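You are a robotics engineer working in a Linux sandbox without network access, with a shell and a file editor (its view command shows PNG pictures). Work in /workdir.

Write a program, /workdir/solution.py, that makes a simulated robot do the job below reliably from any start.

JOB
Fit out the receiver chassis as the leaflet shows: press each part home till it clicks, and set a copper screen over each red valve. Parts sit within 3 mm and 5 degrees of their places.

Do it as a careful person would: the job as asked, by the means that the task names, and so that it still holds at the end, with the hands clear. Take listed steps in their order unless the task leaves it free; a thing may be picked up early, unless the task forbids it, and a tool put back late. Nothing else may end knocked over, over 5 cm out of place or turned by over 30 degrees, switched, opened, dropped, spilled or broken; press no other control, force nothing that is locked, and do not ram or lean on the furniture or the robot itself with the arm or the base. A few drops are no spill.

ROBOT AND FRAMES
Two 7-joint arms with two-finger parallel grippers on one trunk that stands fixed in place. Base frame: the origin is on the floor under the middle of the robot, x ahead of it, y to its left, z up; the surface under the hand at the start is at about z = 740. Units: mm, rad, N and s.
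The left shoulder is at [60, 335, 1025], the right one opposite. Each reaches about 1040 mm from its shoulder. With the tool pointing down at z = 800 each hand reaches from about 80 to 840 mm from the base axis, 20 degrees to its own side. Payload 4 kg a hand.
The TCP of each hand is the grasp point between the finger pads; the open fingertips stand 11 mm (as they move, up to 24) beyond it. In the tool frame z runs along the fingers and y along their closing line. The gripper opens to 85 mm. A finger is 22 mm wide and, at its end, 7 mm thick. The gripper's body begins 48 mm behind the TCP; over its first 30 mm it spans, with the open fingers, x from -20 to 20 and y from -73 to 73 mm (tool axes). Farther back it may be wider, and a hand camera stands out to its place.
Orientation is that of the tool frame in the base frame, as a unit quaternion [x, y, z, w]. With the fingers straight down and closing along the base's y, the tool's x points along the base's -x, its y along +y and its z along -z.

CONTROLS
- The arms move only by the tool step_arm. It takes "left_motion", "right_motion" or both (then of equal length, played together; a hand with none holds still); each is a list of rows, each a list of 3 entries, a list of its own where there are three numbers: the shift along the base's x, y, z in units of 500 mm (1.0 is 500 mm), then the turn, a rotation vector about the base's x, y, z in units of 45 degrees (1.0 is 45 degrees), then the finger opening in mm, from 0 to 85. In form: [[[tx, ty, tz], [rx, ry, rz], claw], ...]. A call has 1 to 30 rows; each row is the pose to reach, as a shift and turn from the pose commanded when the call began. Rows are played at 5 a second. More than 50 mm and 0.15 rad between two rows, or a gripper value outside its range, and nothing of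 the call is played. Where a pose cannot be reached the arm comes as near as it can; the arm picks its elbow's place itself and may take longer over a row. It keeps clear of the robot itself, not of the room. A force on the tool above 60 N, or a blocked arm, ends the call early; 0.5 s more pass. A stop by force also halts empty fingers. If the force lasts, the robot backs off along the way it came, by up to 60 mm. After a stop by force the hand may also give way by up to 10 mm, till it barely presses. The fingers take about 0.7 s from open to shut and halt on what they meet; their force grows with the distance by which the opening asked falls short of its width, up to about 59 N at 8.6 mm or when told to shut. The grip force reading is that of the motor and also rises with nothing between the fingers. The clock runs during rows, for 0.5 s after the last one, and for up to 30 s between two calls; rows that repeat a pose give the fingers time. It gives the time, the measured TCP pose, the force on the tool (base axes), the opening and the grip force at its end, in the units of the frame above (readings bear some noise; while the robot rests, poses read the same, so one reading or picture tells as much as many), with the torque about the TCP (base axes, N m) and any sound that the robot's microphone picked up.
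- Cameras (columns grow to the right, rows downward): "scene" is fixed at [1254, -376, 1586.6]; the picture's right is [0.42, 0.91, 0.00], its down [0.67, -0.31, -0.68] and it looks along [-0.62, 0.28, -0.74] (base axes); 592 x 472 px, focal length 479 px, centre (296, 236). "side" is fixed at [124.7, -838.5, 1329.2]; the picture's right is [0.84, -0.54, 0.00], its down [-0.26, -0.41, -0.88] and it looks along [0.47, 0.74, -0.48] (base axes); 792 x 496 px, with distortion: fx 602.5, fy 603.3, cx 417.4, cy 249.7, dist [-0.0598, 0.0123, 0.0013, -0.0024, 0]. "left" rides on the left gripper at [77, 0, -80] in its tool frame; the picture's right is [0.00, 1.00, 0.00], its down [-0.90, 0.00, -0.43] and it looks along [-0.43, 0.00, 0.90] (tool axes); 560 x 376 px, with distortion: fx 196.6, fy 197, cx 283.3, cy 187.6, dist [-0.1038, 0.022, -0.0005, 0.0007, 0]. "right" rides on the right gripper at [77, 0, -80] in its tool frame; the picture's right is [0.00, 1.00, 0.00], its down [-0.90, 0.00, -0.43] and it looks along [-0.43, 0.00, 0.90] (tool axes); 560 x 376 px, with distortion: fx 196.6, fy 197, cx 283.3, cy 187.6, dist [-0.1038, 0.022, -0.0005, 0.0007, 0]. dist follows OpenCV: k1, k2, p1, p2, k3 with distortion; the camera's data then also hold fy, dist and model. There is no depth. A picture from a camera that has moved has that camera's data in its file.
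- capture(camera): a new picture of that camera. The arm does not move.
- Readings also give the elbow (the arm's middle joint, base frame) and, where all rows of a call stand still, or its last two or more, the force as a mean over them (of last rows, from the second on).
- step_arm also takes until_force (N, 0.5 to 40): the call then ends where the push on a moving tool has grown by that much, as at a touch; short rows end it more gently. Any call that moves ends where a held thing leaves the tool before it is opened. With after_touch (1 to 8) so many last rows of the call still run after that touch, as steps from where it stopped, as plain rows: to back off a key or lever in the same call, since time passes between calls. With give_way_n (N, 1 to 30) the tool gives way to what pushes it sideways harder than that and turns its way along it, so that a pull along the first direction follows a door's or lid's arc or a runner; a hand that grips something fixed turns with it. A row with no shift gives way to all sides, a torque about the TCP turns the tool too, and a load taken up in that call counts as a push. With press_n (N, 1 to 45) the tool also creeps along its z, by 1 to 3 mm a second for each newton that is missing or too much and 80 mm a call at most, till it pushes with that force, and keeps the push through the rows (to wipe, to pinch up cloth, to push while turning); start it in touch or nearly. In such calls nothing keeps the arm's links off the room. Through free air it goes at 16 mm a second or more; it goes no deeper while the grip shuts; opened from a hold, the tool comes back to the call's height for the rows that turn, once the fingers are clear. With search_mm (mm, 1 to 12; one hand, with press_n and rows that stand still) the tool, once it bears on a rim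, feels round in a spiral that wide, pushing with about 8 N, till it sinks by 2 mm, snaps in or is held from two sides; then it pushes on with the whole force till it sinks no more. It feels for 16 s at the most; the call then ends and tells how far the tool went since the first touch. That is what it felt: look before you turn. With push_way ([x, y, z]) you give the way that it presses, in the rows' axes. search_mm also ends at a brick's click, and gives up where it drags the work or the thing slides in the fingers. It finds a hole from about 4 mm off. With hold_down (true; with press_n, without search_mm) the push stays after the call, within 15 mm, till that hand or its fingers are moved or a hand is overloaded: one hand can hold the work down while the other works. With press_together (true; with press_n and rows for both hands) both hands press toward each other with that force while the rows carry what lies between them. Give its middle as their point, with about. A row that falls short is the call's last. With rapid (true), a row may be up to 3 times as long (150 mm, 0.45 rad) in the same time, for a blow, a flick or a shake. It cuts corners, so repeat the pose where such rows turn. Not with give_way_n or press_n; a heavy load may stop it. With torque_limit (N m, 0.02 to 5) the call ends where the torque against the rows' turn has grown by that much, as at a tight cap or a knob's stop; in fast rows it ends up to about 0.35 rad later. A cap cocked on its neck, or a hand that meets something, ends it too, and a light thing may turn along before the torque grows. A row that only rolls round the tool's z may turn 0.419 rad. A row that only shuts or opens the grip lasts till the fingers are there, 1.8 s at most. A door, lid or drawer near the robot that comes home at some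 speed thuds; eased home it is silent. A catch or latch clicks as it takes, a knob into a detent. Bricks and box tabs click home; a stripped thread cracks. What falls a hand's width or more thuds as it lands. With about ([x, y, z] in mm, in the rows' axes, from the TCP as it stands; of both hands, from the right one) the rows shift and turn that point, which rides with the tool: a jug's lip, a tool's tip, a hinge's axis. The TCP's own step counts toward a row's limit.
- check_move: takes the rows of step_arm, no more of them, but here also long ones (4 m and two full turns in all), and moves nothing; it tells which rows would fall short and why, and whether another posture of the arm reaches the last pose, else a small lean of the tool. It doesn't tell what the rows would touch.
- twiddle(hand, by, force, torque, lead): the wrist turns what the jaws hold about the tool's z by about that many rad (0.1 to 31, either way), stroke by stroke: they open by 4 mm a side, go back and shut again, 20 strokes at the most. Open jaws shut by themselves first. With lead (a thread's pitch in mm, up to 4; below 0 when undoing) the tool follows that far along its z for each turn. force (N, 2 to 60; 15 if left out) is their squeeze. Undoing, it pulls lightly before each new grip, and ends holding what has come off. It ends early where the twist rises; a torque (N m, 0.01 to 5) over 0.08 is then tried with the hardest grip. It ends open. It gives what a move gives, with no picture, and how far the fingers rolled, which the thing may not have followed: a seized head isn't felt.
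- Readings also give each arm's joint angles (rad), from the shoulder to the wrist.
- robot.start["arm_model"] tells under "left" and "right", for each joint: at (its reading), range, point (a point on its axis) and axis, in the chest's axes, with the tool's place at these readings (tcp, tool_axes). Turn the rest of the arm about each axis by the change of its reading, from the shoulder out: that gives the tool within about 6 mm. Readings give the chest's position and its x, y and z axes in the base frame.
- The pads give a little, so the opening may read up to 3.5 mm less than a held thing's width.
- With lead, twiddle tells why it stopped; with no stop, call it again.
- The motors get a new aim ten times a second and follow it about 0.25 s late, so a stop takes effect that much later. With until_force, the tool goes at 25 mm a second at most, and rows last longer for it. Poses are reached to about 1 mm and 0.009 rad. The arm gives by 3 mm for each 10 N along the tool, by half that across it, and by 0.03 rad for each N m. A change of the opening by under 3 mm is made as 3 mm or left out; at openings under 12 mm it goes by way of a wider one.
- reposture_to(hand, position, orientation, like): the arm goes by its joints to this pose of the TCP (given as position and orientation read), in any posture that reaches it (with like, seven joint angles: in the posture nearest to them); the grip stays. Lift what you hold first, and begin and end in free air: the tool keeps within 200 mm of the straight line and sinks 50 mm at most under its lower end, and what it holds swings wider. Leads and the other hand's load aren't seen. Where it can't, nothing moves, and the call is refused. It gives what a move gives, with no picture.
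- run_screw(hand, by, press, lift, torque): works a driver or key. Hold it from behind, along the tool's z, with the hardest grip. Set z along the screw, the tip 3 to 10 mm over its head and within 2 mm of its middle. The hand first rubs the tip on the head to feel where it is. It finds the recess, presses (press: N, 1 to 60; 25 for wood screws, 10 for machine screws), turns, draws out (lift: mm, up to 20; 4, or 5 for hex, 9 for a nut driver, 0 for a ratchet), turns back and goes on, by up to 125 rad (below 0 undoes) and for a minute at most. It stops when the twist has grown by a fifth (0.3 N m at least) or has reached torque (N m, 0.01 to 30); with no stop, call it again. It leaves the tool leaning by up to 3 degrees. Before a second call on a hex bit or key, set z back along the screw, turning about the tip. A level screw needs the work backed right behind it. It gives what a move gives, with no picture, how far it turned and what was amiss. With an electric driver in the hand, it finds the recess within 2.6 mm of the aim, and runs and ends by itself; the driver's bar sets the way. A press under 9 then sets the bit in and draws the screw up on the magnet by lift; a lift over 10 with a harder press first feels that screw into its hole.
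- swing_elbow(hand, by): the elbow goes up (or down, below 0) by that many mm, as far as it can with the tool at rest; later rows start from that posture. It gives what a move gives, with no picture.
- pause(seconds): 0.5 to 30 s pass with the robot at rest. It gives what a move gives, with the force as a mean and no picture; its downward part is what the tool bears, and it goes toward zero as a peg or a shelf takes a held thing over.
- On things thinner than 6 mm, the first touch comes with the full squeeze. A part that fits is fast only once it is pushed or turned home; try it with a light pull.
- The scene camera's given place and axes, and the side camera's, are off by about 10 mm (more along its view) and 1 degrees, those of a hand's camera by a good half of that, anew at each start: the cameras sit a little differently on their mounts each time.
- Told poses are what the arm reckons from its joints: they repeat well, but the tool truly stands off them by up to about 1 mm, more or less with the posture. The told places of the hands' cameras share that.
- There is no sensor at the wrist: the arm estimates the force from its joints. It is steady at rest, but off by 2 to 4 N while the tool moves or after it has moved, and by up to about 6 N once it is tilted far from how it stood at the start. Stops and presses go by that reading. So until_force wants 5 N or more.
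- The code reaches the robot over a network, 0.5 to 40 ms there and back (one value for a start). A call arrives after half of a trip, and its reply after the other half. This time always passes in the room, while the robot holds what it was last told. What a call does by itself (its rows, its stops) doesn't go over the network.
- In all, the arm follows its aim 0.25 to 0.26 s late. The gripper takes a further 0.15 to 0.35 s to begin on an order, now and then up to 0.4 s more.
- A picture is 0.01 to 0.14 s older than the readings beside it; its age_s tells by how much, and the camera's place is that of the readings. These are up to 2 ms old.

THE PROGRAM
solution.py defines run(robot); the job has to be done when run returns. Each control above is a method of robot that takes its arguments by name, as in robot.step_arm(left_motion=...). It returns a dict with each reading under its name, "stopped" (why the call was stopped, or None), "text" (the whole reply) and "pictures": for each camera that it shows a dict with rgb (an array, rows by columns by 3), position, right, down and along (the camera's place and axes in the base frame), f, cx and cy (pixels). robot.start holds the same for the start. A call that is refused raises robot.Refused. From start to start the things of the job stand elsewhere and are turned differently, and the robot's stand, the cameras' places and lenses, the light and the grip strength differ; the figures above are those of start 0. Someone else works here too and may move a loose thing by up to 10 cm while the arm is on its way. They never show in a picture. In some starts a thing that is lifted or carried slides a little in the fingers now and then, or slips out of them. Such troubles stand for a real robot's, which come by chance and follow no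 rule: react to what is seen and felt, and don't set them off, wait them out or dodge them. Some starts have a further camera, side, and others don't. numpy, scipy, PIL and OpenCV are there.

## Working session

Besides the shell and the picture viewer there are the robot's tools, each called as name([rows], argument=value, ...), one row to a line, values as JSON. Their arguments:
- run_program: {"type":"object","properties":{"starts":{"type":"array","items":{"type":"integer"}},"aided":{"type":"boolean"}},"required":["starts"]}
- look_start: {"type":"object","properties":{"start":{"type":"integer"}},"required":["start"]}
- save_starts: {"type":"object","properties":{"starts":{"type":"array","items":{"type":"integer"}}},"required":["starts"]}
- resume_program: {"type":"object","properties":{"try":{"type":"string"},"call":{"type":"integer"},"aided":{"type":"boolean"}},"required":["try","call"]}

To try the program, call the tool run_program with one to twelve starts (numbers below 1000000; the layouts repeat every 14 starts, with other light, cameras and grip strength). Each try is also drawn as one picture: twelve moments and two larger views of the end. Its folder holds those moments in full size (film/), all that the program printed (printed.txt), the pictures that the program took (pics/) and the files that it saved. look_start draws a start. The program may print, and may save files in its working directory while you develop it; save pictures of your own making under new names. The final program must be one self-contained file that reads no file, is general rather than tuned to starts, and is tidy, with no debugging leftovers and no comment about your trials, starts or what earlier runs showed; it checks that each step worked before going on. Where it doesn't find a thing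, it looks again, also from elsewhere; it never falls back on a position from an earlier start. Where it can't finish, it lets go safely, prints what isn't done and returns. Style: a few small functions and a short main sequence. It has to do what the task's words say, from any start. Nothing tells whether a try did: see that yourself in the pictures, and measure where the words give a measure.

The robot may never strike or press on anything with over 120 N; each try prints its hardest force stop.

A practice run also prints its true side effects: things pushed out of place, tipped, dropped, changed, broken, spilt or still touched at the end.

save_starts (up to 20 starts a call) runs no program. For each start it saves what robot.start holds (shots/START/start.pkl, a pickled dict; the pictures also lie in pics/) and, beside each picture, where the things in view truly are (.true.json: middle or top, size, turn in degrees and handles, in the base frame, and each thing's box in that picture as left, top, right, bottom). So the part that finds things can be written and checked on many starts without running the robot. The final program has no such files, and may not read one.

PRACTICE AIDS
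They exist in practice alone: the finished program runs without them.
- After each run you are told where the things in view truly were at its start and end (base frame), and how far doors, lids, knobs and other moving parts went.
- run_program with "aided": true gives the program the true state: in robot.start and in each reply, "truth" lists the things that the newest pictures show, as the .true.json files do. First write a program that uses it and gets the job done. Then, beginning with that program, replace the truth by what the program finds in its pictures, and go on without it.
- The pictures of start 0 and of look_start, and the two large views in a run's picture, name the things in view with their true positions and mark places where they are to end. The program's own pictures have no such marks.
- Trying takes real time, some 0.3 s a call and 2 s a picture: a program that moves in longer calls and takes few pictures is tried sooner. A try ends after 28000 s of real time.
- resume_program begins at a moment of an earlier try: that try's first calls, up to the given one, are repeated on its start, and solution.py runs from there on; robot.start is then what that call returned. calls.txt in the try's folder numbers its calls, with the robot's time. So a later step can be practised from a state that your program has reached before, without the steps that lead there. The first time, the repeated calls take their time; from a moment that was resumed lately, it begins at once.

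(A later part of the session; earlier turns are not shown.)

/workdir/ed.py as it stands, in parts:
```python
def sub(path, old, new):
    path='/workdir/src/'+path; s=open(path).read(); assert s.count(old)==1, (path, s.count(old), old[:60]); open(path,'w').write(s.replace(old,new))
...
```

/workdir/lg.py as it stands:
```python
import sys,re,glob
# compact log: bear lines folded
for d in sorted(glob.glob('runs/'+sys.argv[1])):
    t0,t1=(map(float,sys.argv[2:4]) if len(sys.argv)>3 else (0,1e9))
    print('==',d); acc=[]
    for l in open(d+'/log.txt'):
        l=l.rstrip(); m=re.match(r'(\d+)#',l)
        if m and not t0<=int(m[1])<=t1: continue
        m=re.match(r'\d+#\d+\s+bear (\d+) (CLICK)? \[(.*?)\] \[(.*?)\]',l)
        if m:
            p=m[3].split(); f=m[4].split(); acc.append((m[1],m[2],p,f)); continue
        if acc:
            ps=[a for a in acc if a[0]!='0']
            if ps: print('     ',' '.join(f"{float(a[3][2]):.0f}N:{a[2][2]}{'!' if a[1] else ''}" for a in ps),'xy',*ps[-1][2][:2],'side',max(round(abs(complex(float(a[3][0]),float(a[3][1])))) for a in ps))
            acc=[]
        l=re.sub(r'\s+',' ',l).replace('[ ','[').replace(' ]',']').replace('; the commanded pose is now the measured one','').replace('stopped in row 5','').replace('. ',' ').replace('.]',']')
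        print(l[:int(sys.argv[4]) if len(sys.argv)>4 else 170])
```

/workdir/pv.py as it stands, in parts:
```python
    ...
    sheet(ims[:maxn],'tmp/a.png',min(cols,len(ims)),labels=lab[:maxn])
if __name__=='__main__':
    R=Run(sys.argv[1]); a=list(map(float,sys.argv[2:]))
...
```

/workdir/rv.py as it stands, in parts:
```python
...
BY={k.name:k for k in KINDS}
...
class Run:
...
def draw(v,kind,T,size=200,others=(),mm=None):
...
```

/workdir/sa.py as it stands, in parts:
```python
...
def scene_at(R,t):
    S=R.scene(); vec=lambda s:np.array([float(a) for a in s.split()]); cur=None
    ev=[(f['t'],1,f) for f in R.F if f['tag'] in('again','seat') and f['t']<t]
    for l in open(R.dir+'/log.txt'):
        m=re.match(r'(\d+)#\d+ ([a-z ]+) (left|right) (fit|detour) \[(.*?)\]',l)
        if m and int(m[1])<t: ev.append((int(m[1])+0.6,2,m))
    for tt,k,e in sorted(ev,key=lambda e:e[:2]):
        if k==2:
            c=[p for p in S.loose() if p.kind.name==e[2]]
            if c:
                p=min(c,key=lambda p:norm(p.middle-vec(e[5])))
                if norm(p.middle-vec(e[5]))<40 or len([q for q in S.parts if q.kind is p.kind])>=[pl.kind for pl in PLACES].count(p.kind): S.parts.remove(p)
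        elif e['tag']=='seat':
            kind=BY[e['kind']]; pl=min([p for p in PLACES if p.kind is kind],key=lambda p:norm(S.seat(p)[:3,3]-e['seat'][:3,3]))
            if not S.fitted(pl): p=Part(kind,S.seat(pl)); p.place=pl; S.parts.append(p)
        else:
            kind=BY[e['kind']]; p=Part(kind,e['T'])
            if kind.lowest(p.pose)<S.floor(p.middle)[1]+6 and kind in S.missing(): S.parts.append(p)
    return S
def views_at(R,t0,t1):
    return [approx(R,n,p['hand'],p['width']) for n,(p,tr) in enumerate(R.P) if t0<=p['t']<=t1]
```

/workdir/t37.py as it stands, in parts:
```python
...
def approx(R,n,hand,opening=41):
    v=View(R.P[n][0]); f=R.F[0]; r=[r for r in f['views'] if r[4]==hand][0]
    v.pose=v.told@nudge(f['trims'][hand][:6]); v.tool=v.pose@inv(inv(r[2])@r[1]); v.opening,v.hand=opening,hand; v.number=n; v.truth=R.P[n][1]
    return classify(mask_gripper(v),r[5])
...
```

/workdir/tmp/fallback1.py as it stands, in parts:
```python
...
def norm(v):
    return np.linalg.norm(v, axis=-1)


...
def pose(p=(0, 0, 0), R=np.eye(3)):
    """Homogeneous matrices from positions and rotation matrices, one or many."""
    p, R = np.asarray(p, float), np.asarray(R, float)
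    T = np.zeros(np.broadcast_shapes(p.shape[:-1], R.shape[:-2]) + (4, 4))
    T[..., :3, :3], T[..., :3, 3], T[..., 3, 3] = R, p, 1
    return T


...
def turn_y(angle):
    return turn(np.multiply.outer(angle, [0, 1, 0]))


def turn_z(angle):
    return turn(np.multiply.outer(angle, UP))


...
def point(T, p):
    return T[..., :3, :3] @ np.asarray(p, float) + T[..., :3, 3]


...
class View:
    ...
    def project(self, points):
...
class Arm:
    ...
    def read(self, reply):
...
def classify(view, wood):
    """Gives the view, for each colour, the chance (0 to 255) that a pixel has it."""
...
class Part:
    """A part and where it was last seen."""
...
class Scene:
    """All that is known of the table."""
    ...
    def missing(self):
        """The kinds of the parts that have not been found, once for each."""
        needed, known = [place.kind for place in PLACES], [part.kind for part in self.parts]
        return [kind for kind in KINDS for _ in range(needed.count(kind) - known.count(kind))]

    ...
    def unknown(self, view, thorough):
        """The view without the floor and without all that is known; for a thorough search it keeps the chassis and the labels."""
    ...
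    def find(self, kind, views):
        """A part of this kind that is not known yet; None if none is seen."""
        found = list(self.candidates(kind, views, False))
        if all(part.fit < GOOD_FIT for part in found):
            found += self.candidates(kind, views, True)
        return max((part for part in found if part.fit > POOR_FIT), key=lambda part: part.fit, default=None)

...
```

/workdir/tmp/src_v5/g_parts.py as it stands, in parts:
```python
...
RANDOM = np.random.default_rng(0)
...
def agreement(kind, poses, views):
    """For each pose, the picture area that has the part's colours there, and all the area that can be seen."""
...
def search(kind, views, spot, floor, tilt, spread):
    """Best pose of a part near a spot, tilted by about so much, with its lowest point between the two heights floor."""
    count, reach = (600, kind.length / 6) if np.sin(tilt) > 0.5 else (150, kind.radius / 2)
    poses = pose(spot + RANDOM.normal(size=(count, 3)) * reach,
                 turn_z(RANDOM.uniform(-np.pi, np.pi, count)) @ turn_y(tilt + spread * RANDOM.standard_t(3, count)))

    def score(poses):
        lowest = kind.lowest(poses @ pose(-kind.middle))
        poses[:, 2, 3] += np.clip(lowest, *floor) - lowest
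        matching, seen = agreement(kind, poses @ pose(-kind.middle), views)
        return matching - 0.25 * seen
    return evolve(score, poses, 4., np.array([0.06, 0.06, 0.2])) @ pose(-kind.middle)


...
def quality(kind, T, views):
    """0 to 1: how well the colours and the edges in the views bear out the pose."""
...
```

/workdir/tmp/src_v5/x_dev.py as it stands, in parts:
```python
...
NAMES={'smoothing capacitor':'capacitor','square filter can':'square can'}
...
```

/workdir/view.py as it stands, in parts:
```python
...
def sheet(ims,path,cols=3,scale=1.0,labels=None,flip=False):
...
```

View /workdir/tmp/a.png

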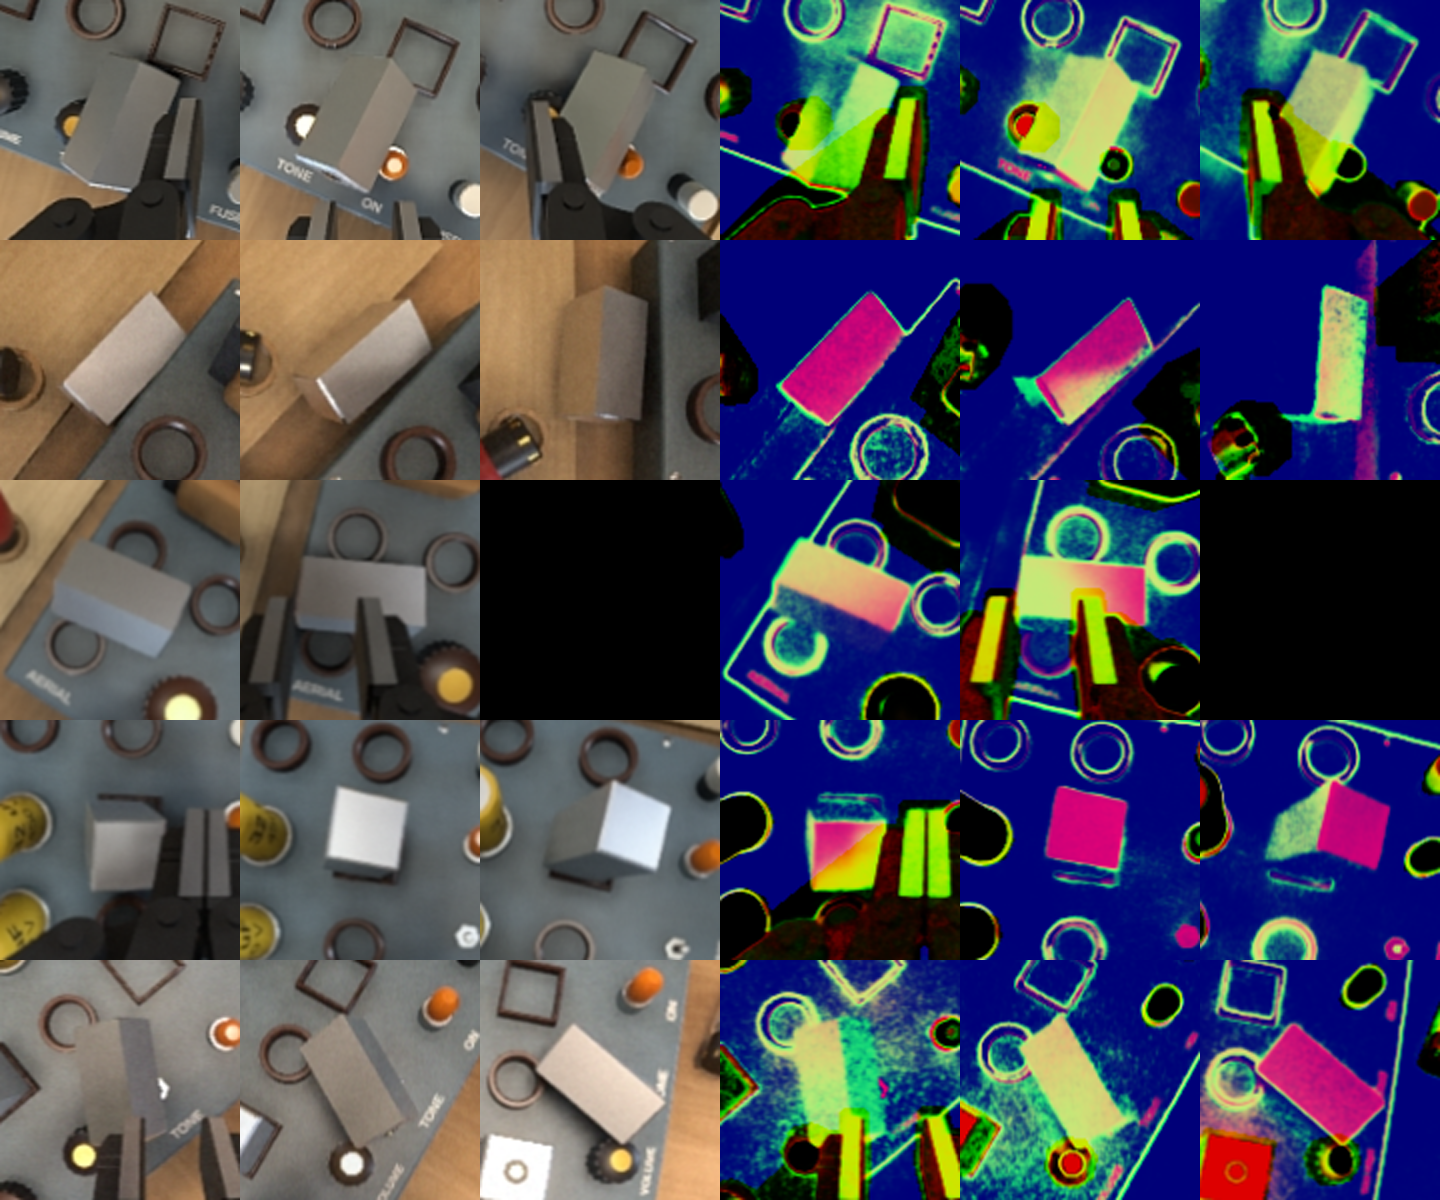

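```bash
cd /workdir; python lg.py 022_start133 2120 2460 | cut -c1-170 | grep -v "N:" | head -60
```

```text
== runs/022_start133
2124#1038 TEST DROP 0.81 [641.4 192.2 835] [0.6 -33.3 13.1]
2127#1040 MISHAP test drop
2129#1042 near: green coil [642.1 145.5 832.2] [-2.8 -3.5 8.9] 0.00 | true [9.9 316.5 -77.2] tilt 90
2129#1042 looked 0 missing ['square can']
2148#1058 everywhere; missing ['square can']
2148#1058 green coil left detour [661.6 151.8 754.9] axis [-10 -0.4 0] angle -90.00 [-21.4 0 41.5] 8.53
2187#1063 close [1 -0.1 0.1] 0.22 q 0.77 0.76 | true [-0.5 -0.7 -0] tilt 90
2191#1065 blocked [-0.1 4.6 16.9] [2.3 0.5 3.6]
2192#1066 MISHAP the fingers met something
2200#1073 near: green coil [661.6 151.3 755] [-10 -0.3 0] 0.83 | true [0.4 -0.3 0] tilt 90
2200#1073 looked 2 missing ['square can']
2200#1073 green coil left detour [661.6 151.3 755] axis [-10 -0.3 0] angle -90.00 [-21.4 0 21.5] 8.79
2226#1078 close [0.8 0.4 0] 0.08 q 0.78 0.84 | true [-0.4 -0.6 -0] tilt 90
2230#1080 blocked [0.3 4.8 16.6] [2 0 3.6]
2231#1081 MISHAP the fingers met something
2239#1088 near: green coil [661.5 151.4 755] [-10 -0.3 0] 0.81 | true [0.5 -0.4 0] tilt 90
2239#1088 looked 2 missing ['square can']
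2239#1088 green coil left detour [661.5 151.4 755] axis [-10 -0.3 0] angle -90.00 [-21.4 0 31.5] 8.75
2264#1093 close [1.1 0.1 0.1] 0.22 q 0.82 0.82 | true [-0.6 -0.5 -0] tilt 90
2267#1095 blocked [-0.7 4.8 16.8] [0.9 0.5 2.7]
2268#1096 MISHAP the fingers met something
2276#1103 near: green coil [661.7 151.5 755] [-10 -0.2 0] 0.81 | true [0.3 -0.5 0] tilt 90
2276#1103 looked 2 missing ['square can']
2276#1103 green coil left detour [661.7 151.5 755] axis [-10 -0.2 0] angle 90.00 [-21.4 0 31.5] 9.04
2307#1108 close [-0.2 -0 -0] 0.06 q 0.82 0.84 | true [0.4 -0.4 0] tilt 90
2310#1110 blocked [0.3 4.9 16.9] [1 1 3.9]
2312#1111 MISHAP the fingers met something
2321#1118 near: green coil [661.6 151.6 755] [-10 -0.3 0] 0.83 | true [0.4 -0.6 0] tilt 90
2321#1118 looked 2 missing ['square can']
2321#1118 green coil left detour [661.6 151.6 755] axis [-10 -0.3 0] angle -90.00 [-21.4 0 36.5] 8.22
2351#1123 close [0.8 -0 0.1] 0.48 q 0.81 0.79 | true [-0.5 -0.6 -0] tilt 90
2355#1125 blocked [0 5.2 16.4] [-0.3 0.2 3.5]
2356#1126 MISHAP the fingers met something
2364#1133 near: green coil [661.6 151.5 755] [-10 -0.3 0] 0.83 | true [0.4 -0.5 0] tilt 90
2364#1133 looked 2 missing ['square can']
2364#1133 green coil left detour [661.6 151.5 755] axis [-10 -0.3 0] angle -90.00 [-21.4 0 26.5] 8.80
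2393#1138 close [0.7 -0.1 0] 0.01 q 0.82 0.82 | true [-0.3 -0.4 -0] tilt 90
2396#1140 blocked [0.1 5.4 16.5] [1.7 0.3 4.2]
2398#1141 MISHAP the fingers met something
2406#1148 near: green coil [661.5 151.3 755] [-10 -0.4 0] 0.82 | true [0.5 -0.3 0] tilt 90
2406#1148 looked 2 missing ['square can']
2406#1148 green coil left detour [661.5 151.3 755] axis [-10 -0.4 0] angle 90.00 [-21.4 0 26.5] 9.22
2433#1153 close [0.3 0.3 -0] 0.43 q 0.87 0.89 | true [0.2 -0.6 0] tilt 90
2436#1155 blocked [-0.2 5.4 16.7] [1 0.1 3.1]
2438#1156 MISHAP the fingers met something
2447#1163 near: green coil [661.7 151.7 755] [-10 -0.4 0] 0.83 | true [0.3 -0.7 0] tilt 90
2447#1163 looked 2 missing ['square can']
2447#1163 red valve left fit [560.9 459.5 782.1] axis [-0 -0 10] angle 0.00 [-2.5 0 54.8] 0.00
```

```bash
cd /workdir; python lg.py 022_start131 2005 2560 | cut -c1-150 | grep -v "everywhere" | head -90
```

```text
== runs/022_start131
2008#940 TEST DROP 0.25 [659.8 205.3 905.8] [-2.7 17.6 0]
2011#942 MISHAP test drop
2013#944 near: red valve [656.3 227.6 884.8] [6.8 7.3 0.8] 0.00 | true [-14.3 -87.6 -58.8] tilt 0
2013#944 looked 0 missing ['green coil', 'blue coil']
2134#995 NO MOVE red valve []
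2219#1027 red valve left detour [648.5 290.5 763.5] axis [7.5 6.6 0] angle -90.00 [-18.8 0 51] 4.09
2256#1035 close [-0.8 -0.2 -0] 0.62 q 0.11 0.19 | true [27.3 -53.3 36.5] tilt 101
2259#1037 blocked [1.8 -2.1 12.6] [-0.3 -0.2 0.5]
2261#1038 MISHAP the fingers met something
2271#1047 looked 3 missing ['red valve', 'green coil', 'blue coil', 'square can']
2304#1062 red valve left fit [684.9 238.8 776.8] axis [5.7 5.2 6.4] angle 30.00 [-9.4 0 71.6] 1.90
2339#1069 close [0.5 1.3 0.1] 1.72 q 0.87 0.95 | true [-1.4 -9.1 22] tilt 101
2343#1071 blocked [3.1 7.4 16.9] [0.7 0.4 -2]
2344#1072 MISHAP the fingers met something
2356#1082 near: red valve [685.2 239.6 776.9] [5.8 5 6.4] 0.00 | true [-6.2 -9.6 22.1] tilt 102
2356#1082 near: square can [671.1 247.3 764.1] [-10 0.3 -0] 0.65 | true [-0.1 5.7 -3.1] tilt 91
2356#1082 looked 3 missing ['green coil', 'blue coil']
2498#1134 red valve left fit [681.5 235.4 776.1] axis [4.9 6.2 6.1] angle -30.00 [-4.4 0 76.6] 2.20
2523#1140 close [0.6 -1.1 -0.5] 2.62 q 0.64 0.84 | true [-3.1 -4.3 23.3] tilt 102
2527#1142 blocked [0.4 3.8 4.9] [1.1 3.1 0.4]
2528#1143 MISHAP the fingers met something
2540#1153 near: red valve [681.9 234.7 775.8] [4.6 6.5 6] 0.00 | true [-4.9 -4.7 23.2] tilt 102
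2540#1153 near: square can [670.5 244.4 764] [-10 -0 0] 0.49 | true [0.5 5.6 -4] tilt 90
2540#1153 looked 3 missing ['green coil', 'blue coil']
2540#1153 copper screen left fit [511.2 -167.2 784.9] axis [-0 0 10] angle 0.00 [-0 0 72.6] 0.00
```

```bash
cd /workdir; python lg.py 022_start131 318 385 | cut -c1-150 | head -20; grep -n "small knob" runs/022_start131/log.txt | cut -c1-170 | tail -22; grep -h "done" runs/022*/log.txt; python lg.py 022_start133 3280 4000 | cut -c1-150 | grep -v "N:" | head -40
```

```text
== runs/022_start131
321#167 TEST DROP 0.68 [579.2 -146.3 851.3] [2.3 40.9 0]
324#169 MISHAP test drop
333#177 near: small knob [461.2 -442.6 754] [-9.7 2.4 0] 0.55 | true [103.8 291.6 -1] tilt 166
333#177 looked 3 missing []
333#177 NO MOVE small knob [array([461.2, -442.6, 754])]
333#177 near: small knob [461.2 -442.6 754] [-9.7 2.4 0] 0.55 | true [103.8 291.6 -1] tilt 166
333#177 looked 0 missing []
333#177 NO MOVE small knob [array([461.2, -442.6, 754])]
333#177 near: small knob [461.2 -442.6 754] [-9.7 2.4 0] 0.55 | true [103.8 291.6 -1] tilt 166
333#177 looked 0 missing []
333#177 fuse right detour [454.5 -54.7 749] axis [-9.4 3.5 -0] angle 90.00 [-22.1 0 33.5] 6.66
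371#182 close [-0.5 0.4 0] 0.94 q 0.69 0.60
377#185 width 18.0 [0.2 0.2 0.2] [-2.4 1.7 -0.7]
378#186 skim 8 25.00 45.00
24:215#99 small knob left fit [565.4 454.5 759. ] axis [ 0.  0. 10.] angle 0.00 [-2.5  0.  29.1] 1.35
30:249#123   near: small knob [585.4 391.3 759. ] [-0. -0. 10.] 0.93 | true [-0.4 -0.3  0. ] tilt 0
32:249#123 small knob left fit [585.4 391.3 759. ] axis [-0. -0. 10.] angle 0.00 [ 2.5  0.  29.1] 1.36
46:291#151 small knob right fit [ 497.4 -424.1  751. ] axis [ 0. -0. 10.] angle 0.00 [-2.5  0.  29.1] 1.64
52:333#177   near: small knob [ 461.2 -442.6  754. ] [-9.7  2.4  0. ] 0.55 | true [103.8 291.6  -1. ] tilt 166
54:333#177 NO MOVE small knob [array([ 461.2, -442.6,  754. ])]
55:333#177   near: small knob [ 461.2 -442.6  754. ] [-9.7  2.4  0. ] 0.55 | true [103.8 291.6  -1. ] tilt 166
57:333#177 NO MOVE small knob [array([ 461.2, -442.6,  754. ])]
58:333#177   near: small knob [ 461.2 -442.6  754. ] [-9.7  2.4  0. ] 0.55 | true [103.8 291.6  -1. ] tilt 166
326:2701#1234   near: small knob [ 665.5 -478.   754. ] [-9.9 -1.7  0. ] 0.61 | true [-61.5 330.   -0. ] tilt 90
398:3057#1437 NO MOVE small knob [array([ 665.5, -478. ,  754. ])]
399:3067#1443   near: small knob [ 604.2 -161.   762. ] [-9.7  2.5 -0. ] 0.58 | true [-0.2 13.  -8. ] tilt 90
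401:3067#1443 small knob left fit [ 604.2 -161.   762. ] axis [-9.7  2.5 -0. ] angle -60.00 [-15.8   0.   22. ] 6.90
405:3130#1471   near: small knob [ 600.2 -144.9  762. ] [3.3 9.5 0. ] 0.55 | true [ 3.8 -0.1 -8. ] tilt 90
407:3130#1471 NO MOVE small knob [array([ 600.2, -144.9,  762. ])]
408:3148#1477   near: small knob [ 601.2 -145.3  759. ] [  0.  -0. -10.] 0.52 | true [ 2.8  0.3 -5. ] tilt 90
522:4241#2014 done ['small knob', 'square can', 'blue coil', 'green coil']
3442#1699 done ['square can', 'copper screen']
4241#2014 done ['small knob', 'square can', 'blue coil', 'green coil']
3959#1952 done ['small knob', 'square can', 'clear valve']
3528#1740 done ['square can']
== runs/022_start133
3312#1600 close [-0.3 0.3 -0] 0.00 q 0.75 0.89 | true [0.6 -0.9 -5] tilt 90
3318#1603 width 27.2 [0.6 -0.3 0.3] [1.6 -1 3.9]
3320#1604 skim 2 35.00 36.86
3335#1609 down CLICK [0.3 0 -1] [-0.4 -0.1 1.8] [2.3 -1.3 2.6] 27.2
3348#1620 near: small knob [618.2 261.5 759] [-0 0 10] 0.85 | true [0.8 -0.5 0] tilt 0
3348#1620 looked 3 missing []
3348#1620 small knob left fit [618.2 261.5 759] axis [-0 0 10] angle 0.00 [2.5 0 29.1] 1.41
3357#1625 close [-0.4 -0.1 0] 0.00 q 0.94 0.93 | true [1.1 -0.4 0] tilt 0
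3363#1628 width 27.2 [-0.5 -0.3 0.4] [1.3 0.3 3.3]
3364#1629 skim 6 5.39 45.00
3375#1637 down [-0.7 -0.1 30.1] [0.1 -0.3 -0.4] [1.8 0 3.4] 27.2
3392#1654 chassis [-0 -0.1 0] 0.08 88 89
3392#1654 seat 1 tilt [-0.7 0] q 0.79 | true [0.1 0.4 0] tilt 0
3392#1654 NO MOVE square can [array([612.4, -103.1, 800.1])]
3399#1660 near: square can [612.2 -104.2 803.9] [-4.1 9 -1.1] 0.92 | true [0.8 -0.8 1.1] tilt 99
3399#1660 looked 3 missing []
3399#1660 NO MOVE square can [array([612.2, -104.2, 803.9])]
3407#1666 near: square can [612.4 -104.5 804.7] [-4.1 9 -1.4] 0.92 | true [0.6 -0.5 0.3] tilt 99
3407#1666 looked 3 missing []
3407#1666 green coil left detour [661.5 152.1 755] axis [-10 0 -0] angle 90.00 [-8.1 5 34] 5.04
3425#1672 close [0.5 -0.3 -0] 0.14 q 0.88 0.88 | true [0.9 0.2 0] tilt 90
3432#1675 width 68.0 [0.1 -0.2 -0.6] [1.4 -0.9 3.4]
3433#1676 skim 1 30.00 37.02
3440#1680 down CLICK [0.5 -1 -0.9] [0.3 0.2 -0.4] [1.4 -0.1 3.3] 68.0
3452#1691 near: green coil [576.8 279.1 762.9] [-10 0.9 0] 0.84 | true [0.2 -0.1 0.1] tilt 90
3452#1691 looked 3 missing []
3452#1691 green coil left fit [576.8 279.1 762.9] axis [-10 0.9 0] angle -60.00 [-15.7 0 38.5] 2.69
3464#1696 close [0.3 -0.4 0] 0.42 q 0.82 0.78 | true [-0.1 0.3 0.1] tilt 90
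3470#1699 width 29.5 [-0.1 -0.7 -0.1] [0.6 -0.2 1.7]
3472#1700 skim 5 5.96 35.00
3487#1708 down [-0.2 -0 1.9] [-1 0.2 0.5] [2.3 -2.2 2.8] 29.5
3497#1717 chassis [-25.3 16.3 0] 30.32 12 12
3497#1717 seat 1 tilt [0 -1.1] q 0.64 | true [0 0.2 0] tilt 0
3510#1726 seat 3 tilt [0.2 0] q 0.65 | true [0.1 0.2 0] tilt 0
3516#1732 seat 3 tilt [0.2 0.4] q 0.59 | true [0 0.2 0] tilt 0
3522#1738 seat 3 tilt [0.3 1] q 0.58 | true [0.1 0.2 0] tilt 0
3528#1740 done ['square can']
```

```bash
cd /workdir; cat > t42.py <<'EOF'
from sa import *
ims=[]
for name,t0,t1,cs in [('022_start131',324,334,[(565,-151,753),(461,-442.6,754)]),('022_start131',3057,3068,[(604,-148,754)]),('022_start131',3131,3149,[(604,-145,754)]),('022_start133',523,545,[(0,0,0)]),('022_start132',218,235,[(0,0,0)])]:
  R=Run(name); V=views_at(R,t0,t1)[-3:]; S=scene_at(R,t0)
  if cs[0][0]==0:
    f=[f for f in R.F if f['tag']=='again' and t0<=f['t']<=t1 and f['kind']=='small knob'][0]; cs=[point(f['T'],SMALL_KNOB.middle)]; print(cs,[t for t in V[-1].truth if 'small' in t['name']])
    cs+=[t['centre'] for t in V[-1].truth if 'small' in t['name'] and t['tilt']>3]
  for c in cs:
    c=np.array(c,float); row=[[],[]]
    for v in V:
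        u=tuple(map(float,v.project(c))); cr=lambda a:cv2.resize(cv2.getRectSubPix(a,(70,70),u),(180,180),interpolation=cv2.INTER_CUBIC)
        row[0].append(cr(v.rgb)); row[1].append(cr(np.dstack([v.chances[COLOUR_INDEX['black']],v.chances[COLOUR_INDEX['brass']],S.unknown(v,True).clear*120])))
    z=[np.zeros((180,180,3),np.uint8)]*(3-len(V)); ims+=row[0]+z+row[1]+z
  del R
sheet(ims,'tmp/a.png',6,labels=['']*len(ims))
EOF
export OMP_NUM_THREADS=1 OPENBLAS_NUM_THREADS=1; python t42.py
```

```text
[array([655.3, 494.5, 754. ])] [{'name': 'small knob', 'centre': [617.0, 141.0, 754.0], 'size': [28.0, 28.0, 22.0], 'yaw': 0.0, 'tilt': 90, 'foot_top_z': [737.0, 771.0]}, {'name': 'small knob', 'centre': [575.0, -40.0, 798.0], 'size': [28.0, 28.0, 22.0], 'yaw': -111.0, 'tilt': 0, 'foot_top_z': [787.0, 809.0]}]
[array([ 611.6, -199.2,  764.6])] [{'name': 'small knob', 'centre': [366.0, -14.0, 11.0], 'size': [28.0, 28.0, 22.0], 'yaw': -34.0, 'tilt': 0, 'foot_top_z': [0.0, 22.0]}, {'name': 'small knob', 'centre': [595.0, -454.0, 751.0], 'size': [28.0, 28.0, 22.0], 'yaw': -24.0, 'tilt': 0, 'foot_top_z': [740.0, 762.0]}]
```

View /workdir/tmp/a.png

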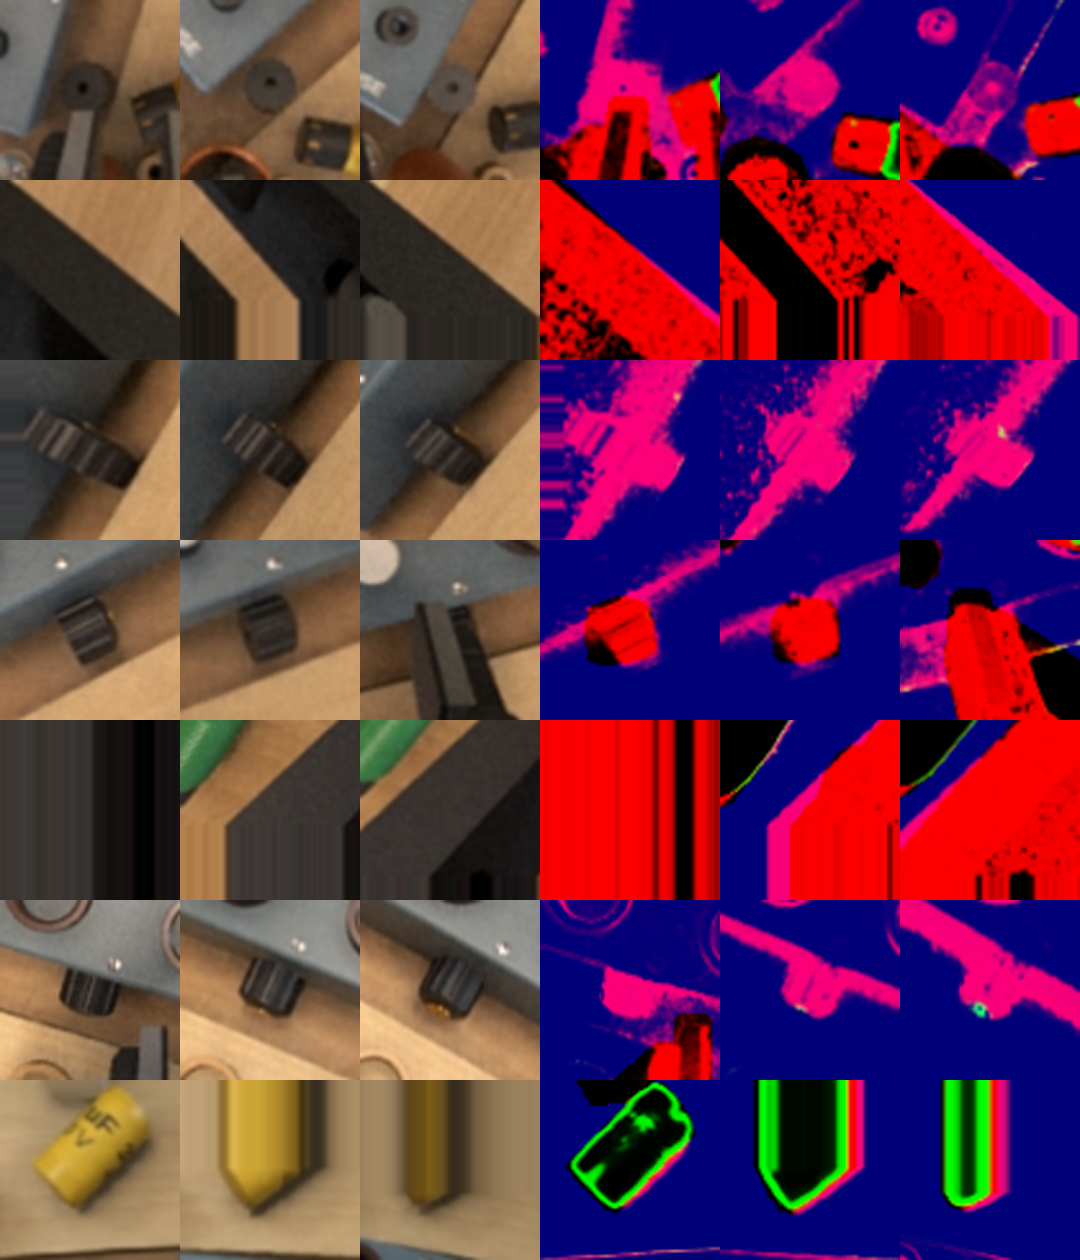

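```bash
cd /workdir; cat > mkev.py <<'EOF'
from sa import *
from x_dev import NAMES
ev=[]
for name in sys.argv[2:]:
    R=Run(name); L=open(R.dir+'/log.txt').read().split('\n'); k=None
    for i,l in enumerate(L):
        m=re.match(r'(\d+)#\d+ ([a-z ]+) (left|right) (fit|detour)',l)
        if m: k=m[2]
        m=re.match(r'(\d+)#\d+\s+MISHAP (test drop|real slip|the part did not click|the part slipped)',l)
        if m:
            n=[x for x in L[i:] if 'looked' in x][0]; t1=int(n.split('#')[0]); cnt=int(n.split()[2])
            if cnt==0: continue
            idx=[j for j,(p,tr) in enumerate(R.P) if p['t']<=t1+.5][-cnt:]
            V=[approx(R,j,R.P[j][0]['hand'],R.P[j][0]['width']) for j in idx]; S=scene_at(R,int(m[1])); kind=BY[k]
            ts={tuple(t['centre']):t for v in V for t in v.truth or [] if NAMES.get(t['name'],t['name'])==k}.values()
            ts=[t for t in ts if all(norm(p.middle-t['centre'])>12 for p in S.parts if p.kind is kind)]
            for v in V: del v.chances
            ev.append(dict(name=name,t=int(m[1]),kind=k,V=V,S=(S.chassis,S.trays,S.leaflet,S.table,[(p.kind.name,p.pose,p.place and PLACES.index(p.place)) for p in S.parts]),truth=ts))
            print(name,m[1],k,[(t['centre'],t['tilt']) for t in ts],[q.name for q in S.missing()])
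    del R
pickle.dump(ev,open(sys.argv[1],'wb'))
EOF
cat > t43.py <<'EOF'
from sa import *
import time
def load(e):
    S=Scene(e['S'][0]); S.trays,S.leaflet,S.table=e['S'][1:4]
    for n,T,pl in e['S'][4]: p=Part(BY[n],T); p.place=None if pl is None else PLACES[pl]; S.parts.append(p)
    return S,[classify(v,v.wood) for v in e['V']],BY[e['kind']]
if __name__=='__main__':
  E=pickle.load(open(sys.argv[1],'rb')); sel=sys.argv[2] if len(sys.argv)>2 else ''
  for i,e in enumerate(E):
    if sel in('0','1'):
        if i%2!=int(sel): continue
    elif sel not in e['kind']: continue
    S,V,kind=load(e); t=time.time(); p=S.find(kind,V); s=''
    if p and e['truth']:
        tr=min(e['truth'],key=lambda t:norm(p.middle-t['centre'])); d=tr['centre']-p.middle; tilt=np.degrees(np.arccos(p.pose[2,2]))
        s=f"d {d} tilt {tilt:.0f}/{tr['tilt']} "+('BAD' if norm(d)>4.5 or abs(tilt-tr['tilt'])>12 else '')
    elif e['truth']: s='MISS '+str([(point(inv(S.chassis),np.array(t['centre'])).round(),t['tilt']) for t in e['truth']])
    print(i,e['name'][-3:],e['t'],kind.name,p and f'{p.fit:.2f} {point(inv(S.chassis),p.middle).round()}',s,f'{time.time()-t:.0f}s',flush=True)
    for v in V: del v.chances
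EOF
export OMP_NUM_THREADS=1 OPENBLAS_NUM_THREADS=1; python mkev.py tmp/ev.pkl 022_start129 022_start131 022_start132 022_start133 > tmp/o.txt; wc -l tmp/o.txt; (python t43.py tmp/ev.pkl 0 > tmp/o0.txt & python t43.py tmp/ev.pkl 1 > tmp/o1.txt; wait); sort -n tmp/o0.txt tmp/o1.txt | tee tmp/base.txt | cut -c1-150
```

```text
48 tmp/o.txt
0 129 166 large knob 0.87 [-71.  59.  20.] d [-0.1  1.2 -0.2] tilt 26/29  5s
1 129 658 lamp 0.82 [ -10. -239.  -28.]  1s
2 129 923 capacitor 0.87 [ -92. -357.  -21.] d [-0.4  0.1  0. ] tilt 90/90  1s
3 129 1040 square can None MISS [(array([-53., -70.,  29.]), 77)] 13s
4 129 1541 blue coil 0.92 [-49. 353. -21.] d [-0.2  0.3 -0.1] tilt 90/90  1s
5 129 1856 red valve 0.94 [-81. 315. -20.] d [-0.2  0.5  0.4] tilt 90/90  1s
6 129 1965 copper screen None MISS [(array([ 740.,  559., -747.]), 180)] 0s
7 131 154 large knob 0.74 [-84. 102.  11.] d [-0.1 -0.  -0. ] tilt 0/0  5s
8 131 239 small knob 0.92 [-57. 342. -25.] d [-0.6 -0.1 -0. ] tilt 0/0  2s
9 131 324 small knob None MISS [(array([ -78., -201.,  -31.]), 166)] 10s
10 131 758 capacitor 0.88 [ 184. -157.  -29.] d [-0.2 -0.4 -0. ] tilt 90/90  1s
11 131 946 square can 0.55 [ 28. 196. -20.] d [ 2.   8.  -3.1] tilt 90/91 BAD 12s
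12 131 1291 blue coil None MISS [(array([ -97.,  115., -769.]), 90)] 0s
13 131 1898 red valve 0.84 [121. 305. -20.] d [ -84.4 -244.1   35.5] tilt 90/90 BAD 1s
14 131 2585 copper screen 0.66 [-111. -202.   -1.] d [-0.6  0.3 -0.1] tilt 16/16  3s
15 131 2688 gold valve 0.79 [ -21. -225.  -20.] d [-0.5  0.2  0.5] tilt 90/90  1s
16 131 2792 clear valve 0.59 [ -63. -126.   16.] d [-0.9  0.2 -0.5] tilt 90/90  12s
17 131 3003 clear valve 0.81 [  -7. -245.  -21.] d [ 0.4 -0.2  0.5] tilt 90/90  2s
18 131 3974 red valve 0.86 [  6. -30.  25.] d [-0.4 -0.1  0.2] tilt 85/85  2s
19 131 4141 copper screen 0.78 [-77. 502.  -7.] d [-0.1 -0.   0. ] tilt 0/0  2s
20 132 155 large knob 0.84 [ 31. 213. -25.] d [-0.8  0.3  0. ] tilt 0/0  1s
21 132 221 small knob 0.51 [117. 313. -25.] d [-393.2 -377.2 -748. ] tilt 180/0 BAD 8s
22 132 350 capacitor 0.88 [  14. -276.  -21.] d [ 0.5 -0.6  0. ] tilt 90/90  1s
23 132 702 fuse 0.83 [  41. -375.  -27.]  1s
24 132 1076 capacitor 0.86 [  19. -230.  -21.] d [ 0.1 -0.5  0. ] tilt 90/90  1s
25 132 1202 square can 0.55 [-28. 142.  16.] d [-5.1 -0.7  5. ] tilt 90/90 BAD 11s
26 132 1329 square can 0.64 [ -4. -54.  33.] d [-0.1 -2.8 -7.8] tilt 105/95 BAD 11s
27 132 1523 square can None MISS [(array([ -2., -90.,  37.]), 159)] 14s
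28 132 1844 blue coil 0.85 [-64. 322. -21.] d [ 0.  -0.6  0.1] tilt 90/90  1s
29 132 1945 green coil 0.82 [-71. 420. -21.] d [0.6 0.4 0.1] tilt 90/90  1s
30 132 2107 red valve 0.74 [-36.  28.  16.] d [ 0.2 -0.7  0.5] tilt 90/90  2s
31 132 2414 copper screen 0.87 [-157.  -91.  -23.] d [ 0.6 -0.2 -0.1] tilt 90/90  1s
32 132 2454 copper screen 0.72 [-79. 231.   1.] d [0.2 0.7 0. ] tilt 0/0  1s
33 132 2493 copper screen 0.91 [ -9. 311.   1.] d [0.3 0.7 0. ] tilt 0/180 BAD 1s
34 132 2578 copper screen 0.92 [-197.  -92.  -23.] d [ 0.   0.1 -0. ] tilt 90/90  1s
35 132 2771 clear valve None MISS [(array([-11165.,  -9536., -60827.]), 159)] 8s
36 133 150 large knob 0.72 [-49. 252. -18.] d [ 2.2 -0.6 -3.4] tilt 137/160 BAD 1s
37 133 362 small knob 0.57 [-173.  195.  -30.] d [93.1  9.9 -0. ] tilt 90/143 BAD 10s
38 133 526 small knob 0.78 [ 41. 591. -30.] d [ -66.4 -399.4   -0. ] tilt 90/90 BAD 2s
39 133 808 fuse 0.82 [ -57. -385.  -27.]  1s
40 133 978 lamp None  4s
41 133 1436 capacitor 0.72 [ -69. -232.  -21.] d [ 0.2  1.  -0. ] tilt 90/90  1s
42 133 1522 square can 0.71 [  -0. -110.   44.] d [-4.5  4.7 -2. ] tilt 9/0 BAD 6s
43 133 1663 square can 0.53 [-44. -26.  28.] d [-3.  -7.8 -3.7] tilt 84/87 BAD 11s
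44 133 2481 red valve 0.82 [-30. 170.  16.] d [ 0.7  0.1 -0.5] tilt 90/90  3s
45 133 3004 clear valve 0.76 [-48. 285. -20.] d [ 0.1 -1.2  0.5] tilt 90/90  1s
46 133 3100 clear valve None MISS [(array([  12., -105.,   23.]), 95)] 14s
47 133 3255 square can None MISS [(array([-30., -55.,  21.]), 99)] 10s
```

```bash
cd /workdir; rm -rf tmp/src_v6; cp -r src tmp/src_v6; cat ed.py; python - <<'EOF'
from ed import *
sub('src/g_parts.py',"""    poses = pose(spot + RANDOM.normal(size=(count, 3)) * reach,
                 turn_z(RANDOM.uniform(-np.pi, np.pi, count)) @ turn_y(tilt + spread * RANDOM.standard_t(3, count)))
""","""    yaw, roll = RANDOM.uniform(-np.pi, np.pi, (2, count * (1 + 3 * kind.square)))
    poses = pose(spot + RANDOM.normal(size=(len(yaw), 3)) * reach,
                 turn_z(yaw) @ turn_y(tilt + spread * RANDOM.standard_t(3, len(yaw))) @ turn_z(roll))
""")
EOF
export OMP_NUM_THREADS=1 OPENBLAS_NUM_THREADS=1; python t43.py tmp/ev.pkl can
```

```text
def sub(path, old, new):
    path='/workdir/src/'+path; s=open(path).read(); assert s.count(old)==1, (path, s.count(old), old[:60]); open(path,'w').write(s.replace(old,new))
def cut(path, start, end, new):
    path='/workdir/src/'+path; s=open(path).read(); i=s.index(start); j=len(s) if end is None else s.index(end,i); open(path,'w').write(s[:i]+new+s[j:])
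3 129 1040 square can None MISS [(array([-53., -70.,  29.]), 77)] 14s
11 131 946 square can 0.55 [ 28. 196. -20.] d [ 2.   8.  -3.1] tilt 90/91 BAD 11s
25 132 1202 square can 0.56 [-28. 142.  16.] d [-5.1 -0.7  5. ] tilt 90/90 BAD 10s
26 132 1329 square can 0.72 [ -3. -57.  26.] d [-0.9 -0.1 -1.3] tilt 87/95  6s
27 132 1523 square can None MISS [(array([ -2., -90.,  37.]), 159)] 13s
42 133 1522 square can 0.70 [  -2. -112.   44.] d [-2.6  7.  -2.2] tilt 11/0 BAD 6s
43 133 1663 square can 0.54 [-43. -26.  28.] d [-3.6 -8.3 -4.2] tilt 86/87 BAD 10s
47 133 3255 square can 0.58 [-29. -54.  16.] d [-0.8 -0.8  4.8] tilt 90/99 BAD 11sTraceback (most recent call last):
  File "<stdin>", line 2, in <module>
  File "/workdir/ed.py", line 2, in sub
    path='/workdir/src/'+path; s=open(path).read(); assert s.count(old)==1, (path, s.count(old), old[:60]); open(path,'w').write(s.replace(old,new))
                                 ~~~~^^^^^^
FileNotFoundError: [Errno 2] No such file or directory: '/workdir/src/src/g_parts.py'
```

```bash
cd /workdir; python - <<'EOF'
from ed import *
sub('g_parts.py',"""    poses = pose(spot + RANDOM.normal(size=(count, 3)) * reach,
                 turn_z(RANDOM.uniform(-np.pi, np.pi, count)) @ turn_y(tilt + spread * RANDOM.standard_t(3, count)))
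""","""    yaw, roll = RANDOM.uniform(-np.pi, np.pi, (2, count * (1 + 3 * kind.square)))
    poses = pose(spot + RANDOM.normal(size=(len(yaw), 3)) * reach,
                 turn_z(yaw) @ turn_y(tilt + spread * RANDOM.standard_t(3, len(yaw))) @ turn_z(roll))
""")
EOF
cat > t44.py <<'EOF'
from t43 import *
import h_scene
E=pickle.load(open(sys.argv[1],'rb')); ims=[]
for i in map(int,sys.argv[2].split(',')):
    e=E[i]; S,V,kind=load(e); c=np.array(e['truth'][0]['centre']) if e['truth'] else None; best=[]
    oi=Scene.identify
    def ident(self,kind,T,views,skip=None):
        p=oi(self,kind,T,views,skip)
        if c is None or norm(point(T,kind.middle)-c)<25:
            print('  search',point(T,kind.middle)-(c if c is not None else 0),T[2,:3].round(2).tolist(),np.divide(*agreement(kind,T,views)).round(2),round(quality(kind,T,views),2),'->',p.middle-(c if c is not None else 0),p.pose[2,:3].round(2).tolist(),round(p.fit,2)); best.append((p.fit,T,p.pose))
        return p
    Scene.identify=ident; print(i,e['truth']); p=S.find(kind,V); Scene.identify=oi
    if best:
        f,T,P=max(best,key=lambda b:b[0]); ims+=[draw(v,kind,P,240,others=[T]) for v in V]+[np.zeros((240,240,3),np.uint8)]*(3-len(V))
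sheet(ims,'tmp/a.png',6,labels=['']*len(ims))
EOF
export OMP_NUM_THREADS=1 OPENBLAS_NUM_THREADS=1; python t44.py tmp/ev.pkl 3,11,25,26,27,42,43,47 | cut -c1-200
```

```text
3 [{'name': 'square filter can', 'centre': [639.0, -72.0, 813.0], 'size': [32.0, 32.0, 68.0], 'yaw': -81.0, 'tilt': 77, 'foot_top_z': [784.0, 843.0]}]
  search [ -2.2 -12.1  18.9] [0.29, 0.32, 0.9] 0.49 0.17 -> [ -1.3 -13.3  20.3] [0.29, 0.29, 0.91] 0.19
  search [-0.8 -7.7 21.4] [0.1, -0.19, 0.98] 0.48 0.17 -> [ 0.5 -6.2  4.3] [0.0, -0.0, 1.0] 0.13
  search [21.2 -0.1  5.7] [-0.92, 0.39, 0.05] 0.54 0.25 -> [20.2 -0.5  5.1] [-0.92, 0.38, 0.05] 0.32
11 [{'name': 'square filter can', 'centre': [672.0, 254.0, 761.0], 'size': [32.0, 32.0, 68.0], 'yaw': -95.0, 'tilt': 91, 'foot_top_z': [740.0, 783.0]}]
  search [-3.1 -7.4  4.8] [-1.0, 0.01, 0.05] 0.71 0.59 -> [-2. -8.  3.] [-1.0, 0.0, -0.0] 0.63
  search [-3.5 -6.2  6.5] [-0.99, 0.11, 0.05] 0.71 0.58 -> [-2.8 -6.6  4.7] [-0.99, 0.1, -0.01] 0.66
  search [-7.2 -4.1 19.7] [-0.64, -0.68, -0.35] 0.48 0.24 -> [-4.9 -8.8  3.1] [0.0, -1.0, 0.0] 0.49
25 [{'name': 'square filter can', 'centre': [609.0, 191.0, 805.0], 'size': [32.0, 32.0, 68.0], 'yaw': -171.0, 'tilt': 90, 'foot_top_z': [784.0, 826.0]}]
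  search [ 5.4  1.7 -1.8] [-1.0, -0.04, -0.08] 0.84 0.54 -> [ 5.4  0.5 -5. ] [-1.0, -0.0, -0.0] 0.71
  search [-2.4  1.7 19.7] [-0.02, 0.99, 0.12] 0.7 0.22 -> [ 4.3  0.4 -4.9] [0.0, 1.0, -0.0] 0.6
  search [-10.6   8.8  20.5] [-0.43, 0.4, 0.81] 0.69 0.19 -> [-9.  10.3 21.1] [-0.45, 0.39, 0.81] 0.29
26 [{'name': 'square filter can', 'centre': [638.0, -7.0, 809.0], 'size': [32.0, 32.0, 68.0], 'yaw': 93.0, 'tilt': 95, 'foot_top_z': [791.0, 828.0]}]
  search [ -2.3 -12.4  11.5] [-0.03, 0.08, 1.0] 0.61 0.2 -> [ -1.  -11.3  11. ] [-0.07, 0.08, 0.99] 0.3
  search [-3.8 -7.7 10. ] [-0.11, 0.01, 0.99] 0.62 0.19 -> [-3.2 -8.8 10. ] [-0.06, 0.06, 1.0] 0.27
  search [-6.6 -2.7 15.4] [0.16, -0.13, 0.98] 0.6 0.18 -> [-5.8 -3.9 15.4] [0.09, -0.15, 0.98] 0.25
  search [-2.  -2.9  5.5] [0.69, 0.71, -0.17] 0.69 0.44 -> [ 3.   1.7 -8.9] [0.0, 1.0, -0.0] 0.6
  search [ 2.1  3.2 13.2] [-0.66, 0.3, 0.69] 0.66 0.35 -> [ 0.6  3.5 11.8] [0.73, 0.22, -0.65] 0.41
27 [{'name': 'square filter can', 'centre': [640.0, -40.0, 821.0], 'size': [32.0, 32.0, 68.0], 'yaw': -1.0, 'tilt': 159, 'foot_top_z': [783.0, 858.0]}]
  search [-10.1  -0.9  -1.3] [-0.02, -0.01, 1.0] 0.72 0.29 -> [-9.7 -1.2 -3.7] [0.0, 0.0, 1.0] 0.35
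  search [-6.9  2.9  3.1] [0.05, -0.05, -1.0] 0.8 0.41 -> [-6.   2.1  2.4] [-0.16, -0.06, 0.99] 0.75
  search [-8.6 -6.3 -0.9] [0.04, -0.17, 0.98] 0.71 0.3 -> [-10.   -1.4  -3.7] [0.0, -0.0, 1.0] 0.34
  search [-5.5  3.1 15. ] [-0.9, -0.43, 0.07] 0.49 0.18 -> [ -6.3   1.6 -20.8] [-1.0, 0.0, 0.0] 0.19
  search [ 0.  16.3  6.7] [0.47, -0.29, 0.83] 0.74 0.26 -> [-0.1 16.2  4.4] [0.45, -0.28, 0.84] 0.32
  search [-10.2  -5.1 -10.2] [0.94, -0.24, -0.24] 0.48 0.24 -> [-10.3  -6.6  -9.4] [0.94, -0.26, -0.24] 0.28
42 [{'name': 'square filter can', 'centre': [637.0, -155.0, 826.0], 'size': [32.0, 32.0, 68.0], 'yaw': -91.0, 'tilt': 0, 'foot_top_z': [792.0, 860.0]}]
  search [ 2.1 -0.1  3.7] [0.01, 0.05, 1.0] 0.79 0.67 -> [1.9 0.5 1.7] [-0.04, 0.04, 1.0] 0.78
  search [ 9.9  0.5 11.8] [0.33, 0.17, 0.93] 0.71 0.52 -> [ 4.3 -2.  -8.6] [-0.0, 0.0, 1.0] 0.49
  search [  6.7 -13.8  14.4] [-0.73, 0.66, -0.17] 0.58 0.29 -> [ 11.2 -17.7 -25.8] [-1.0, 0.0, 0.0] 0.31
  search [ 1.4 -3.4  0.6] [0.07, 0.01, 1.0] 0.81 0.76 -> [ 1.6 -1.7  1.4] [0.03, 0.03, 1.0] 0.77
43 [{'name': 'square filter can', 'centre': [595.0, -84.0, 808.0], 'size': [32.0, 32.0, 68.0], 'yaw': 61.0, 'tilt': 87, 'foot_top_z': [784.0, 832.0]}]
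  search [ 8.2  5.  16.1] [0.61, -0.17, 0.78] 0.58 0.28 -> [ 7.6  5.  15.6] [0.57, -0.26, 0.78] 0.31
  search [ 1.  10.4 14. ] [0.64, 0.11, 0.76] 0.62 0.24 -> [ 1.4 10.4 13.4] [0.62, 0.09, 0.78] 0.27
  search [3.2 5.7 5.5] [-0.98, 0.16, -0.11] 0.75 0.37 -> [3.7 4.9 1.7] [-0.97, 0.24, -0.05] 0.66
  search [ 7.8  5.9 15.3] [-0.68, 0.17, 0.71] 0.62 0.24 -> [ 6.4  6.1 14.2] [-0.66, 0.27, 0.7] 0.37
  search [12.2 12.7 13.5] [-0.06, -0.08, 0.99] 0.55 0.13 -> [16.6 13.5  9.3] [-0.0, -0.0, 1.0] 0.2
  search [16.4  8.4 14.3] [0.02, 0.12, 0.99] 0.57 0.2 -> [17.5  9.5  9.3] [-0.0, 0.0, 1.0] 0.21
47 [{'name': 'square filter can', 'centre': [612.0, -105.0, 805.0], 'size': [32.0, 32.0, 68.0], 'yaw': -65.0, 'tilt': 99, 'foot_top_z': [784.0, 826.0]}]
```

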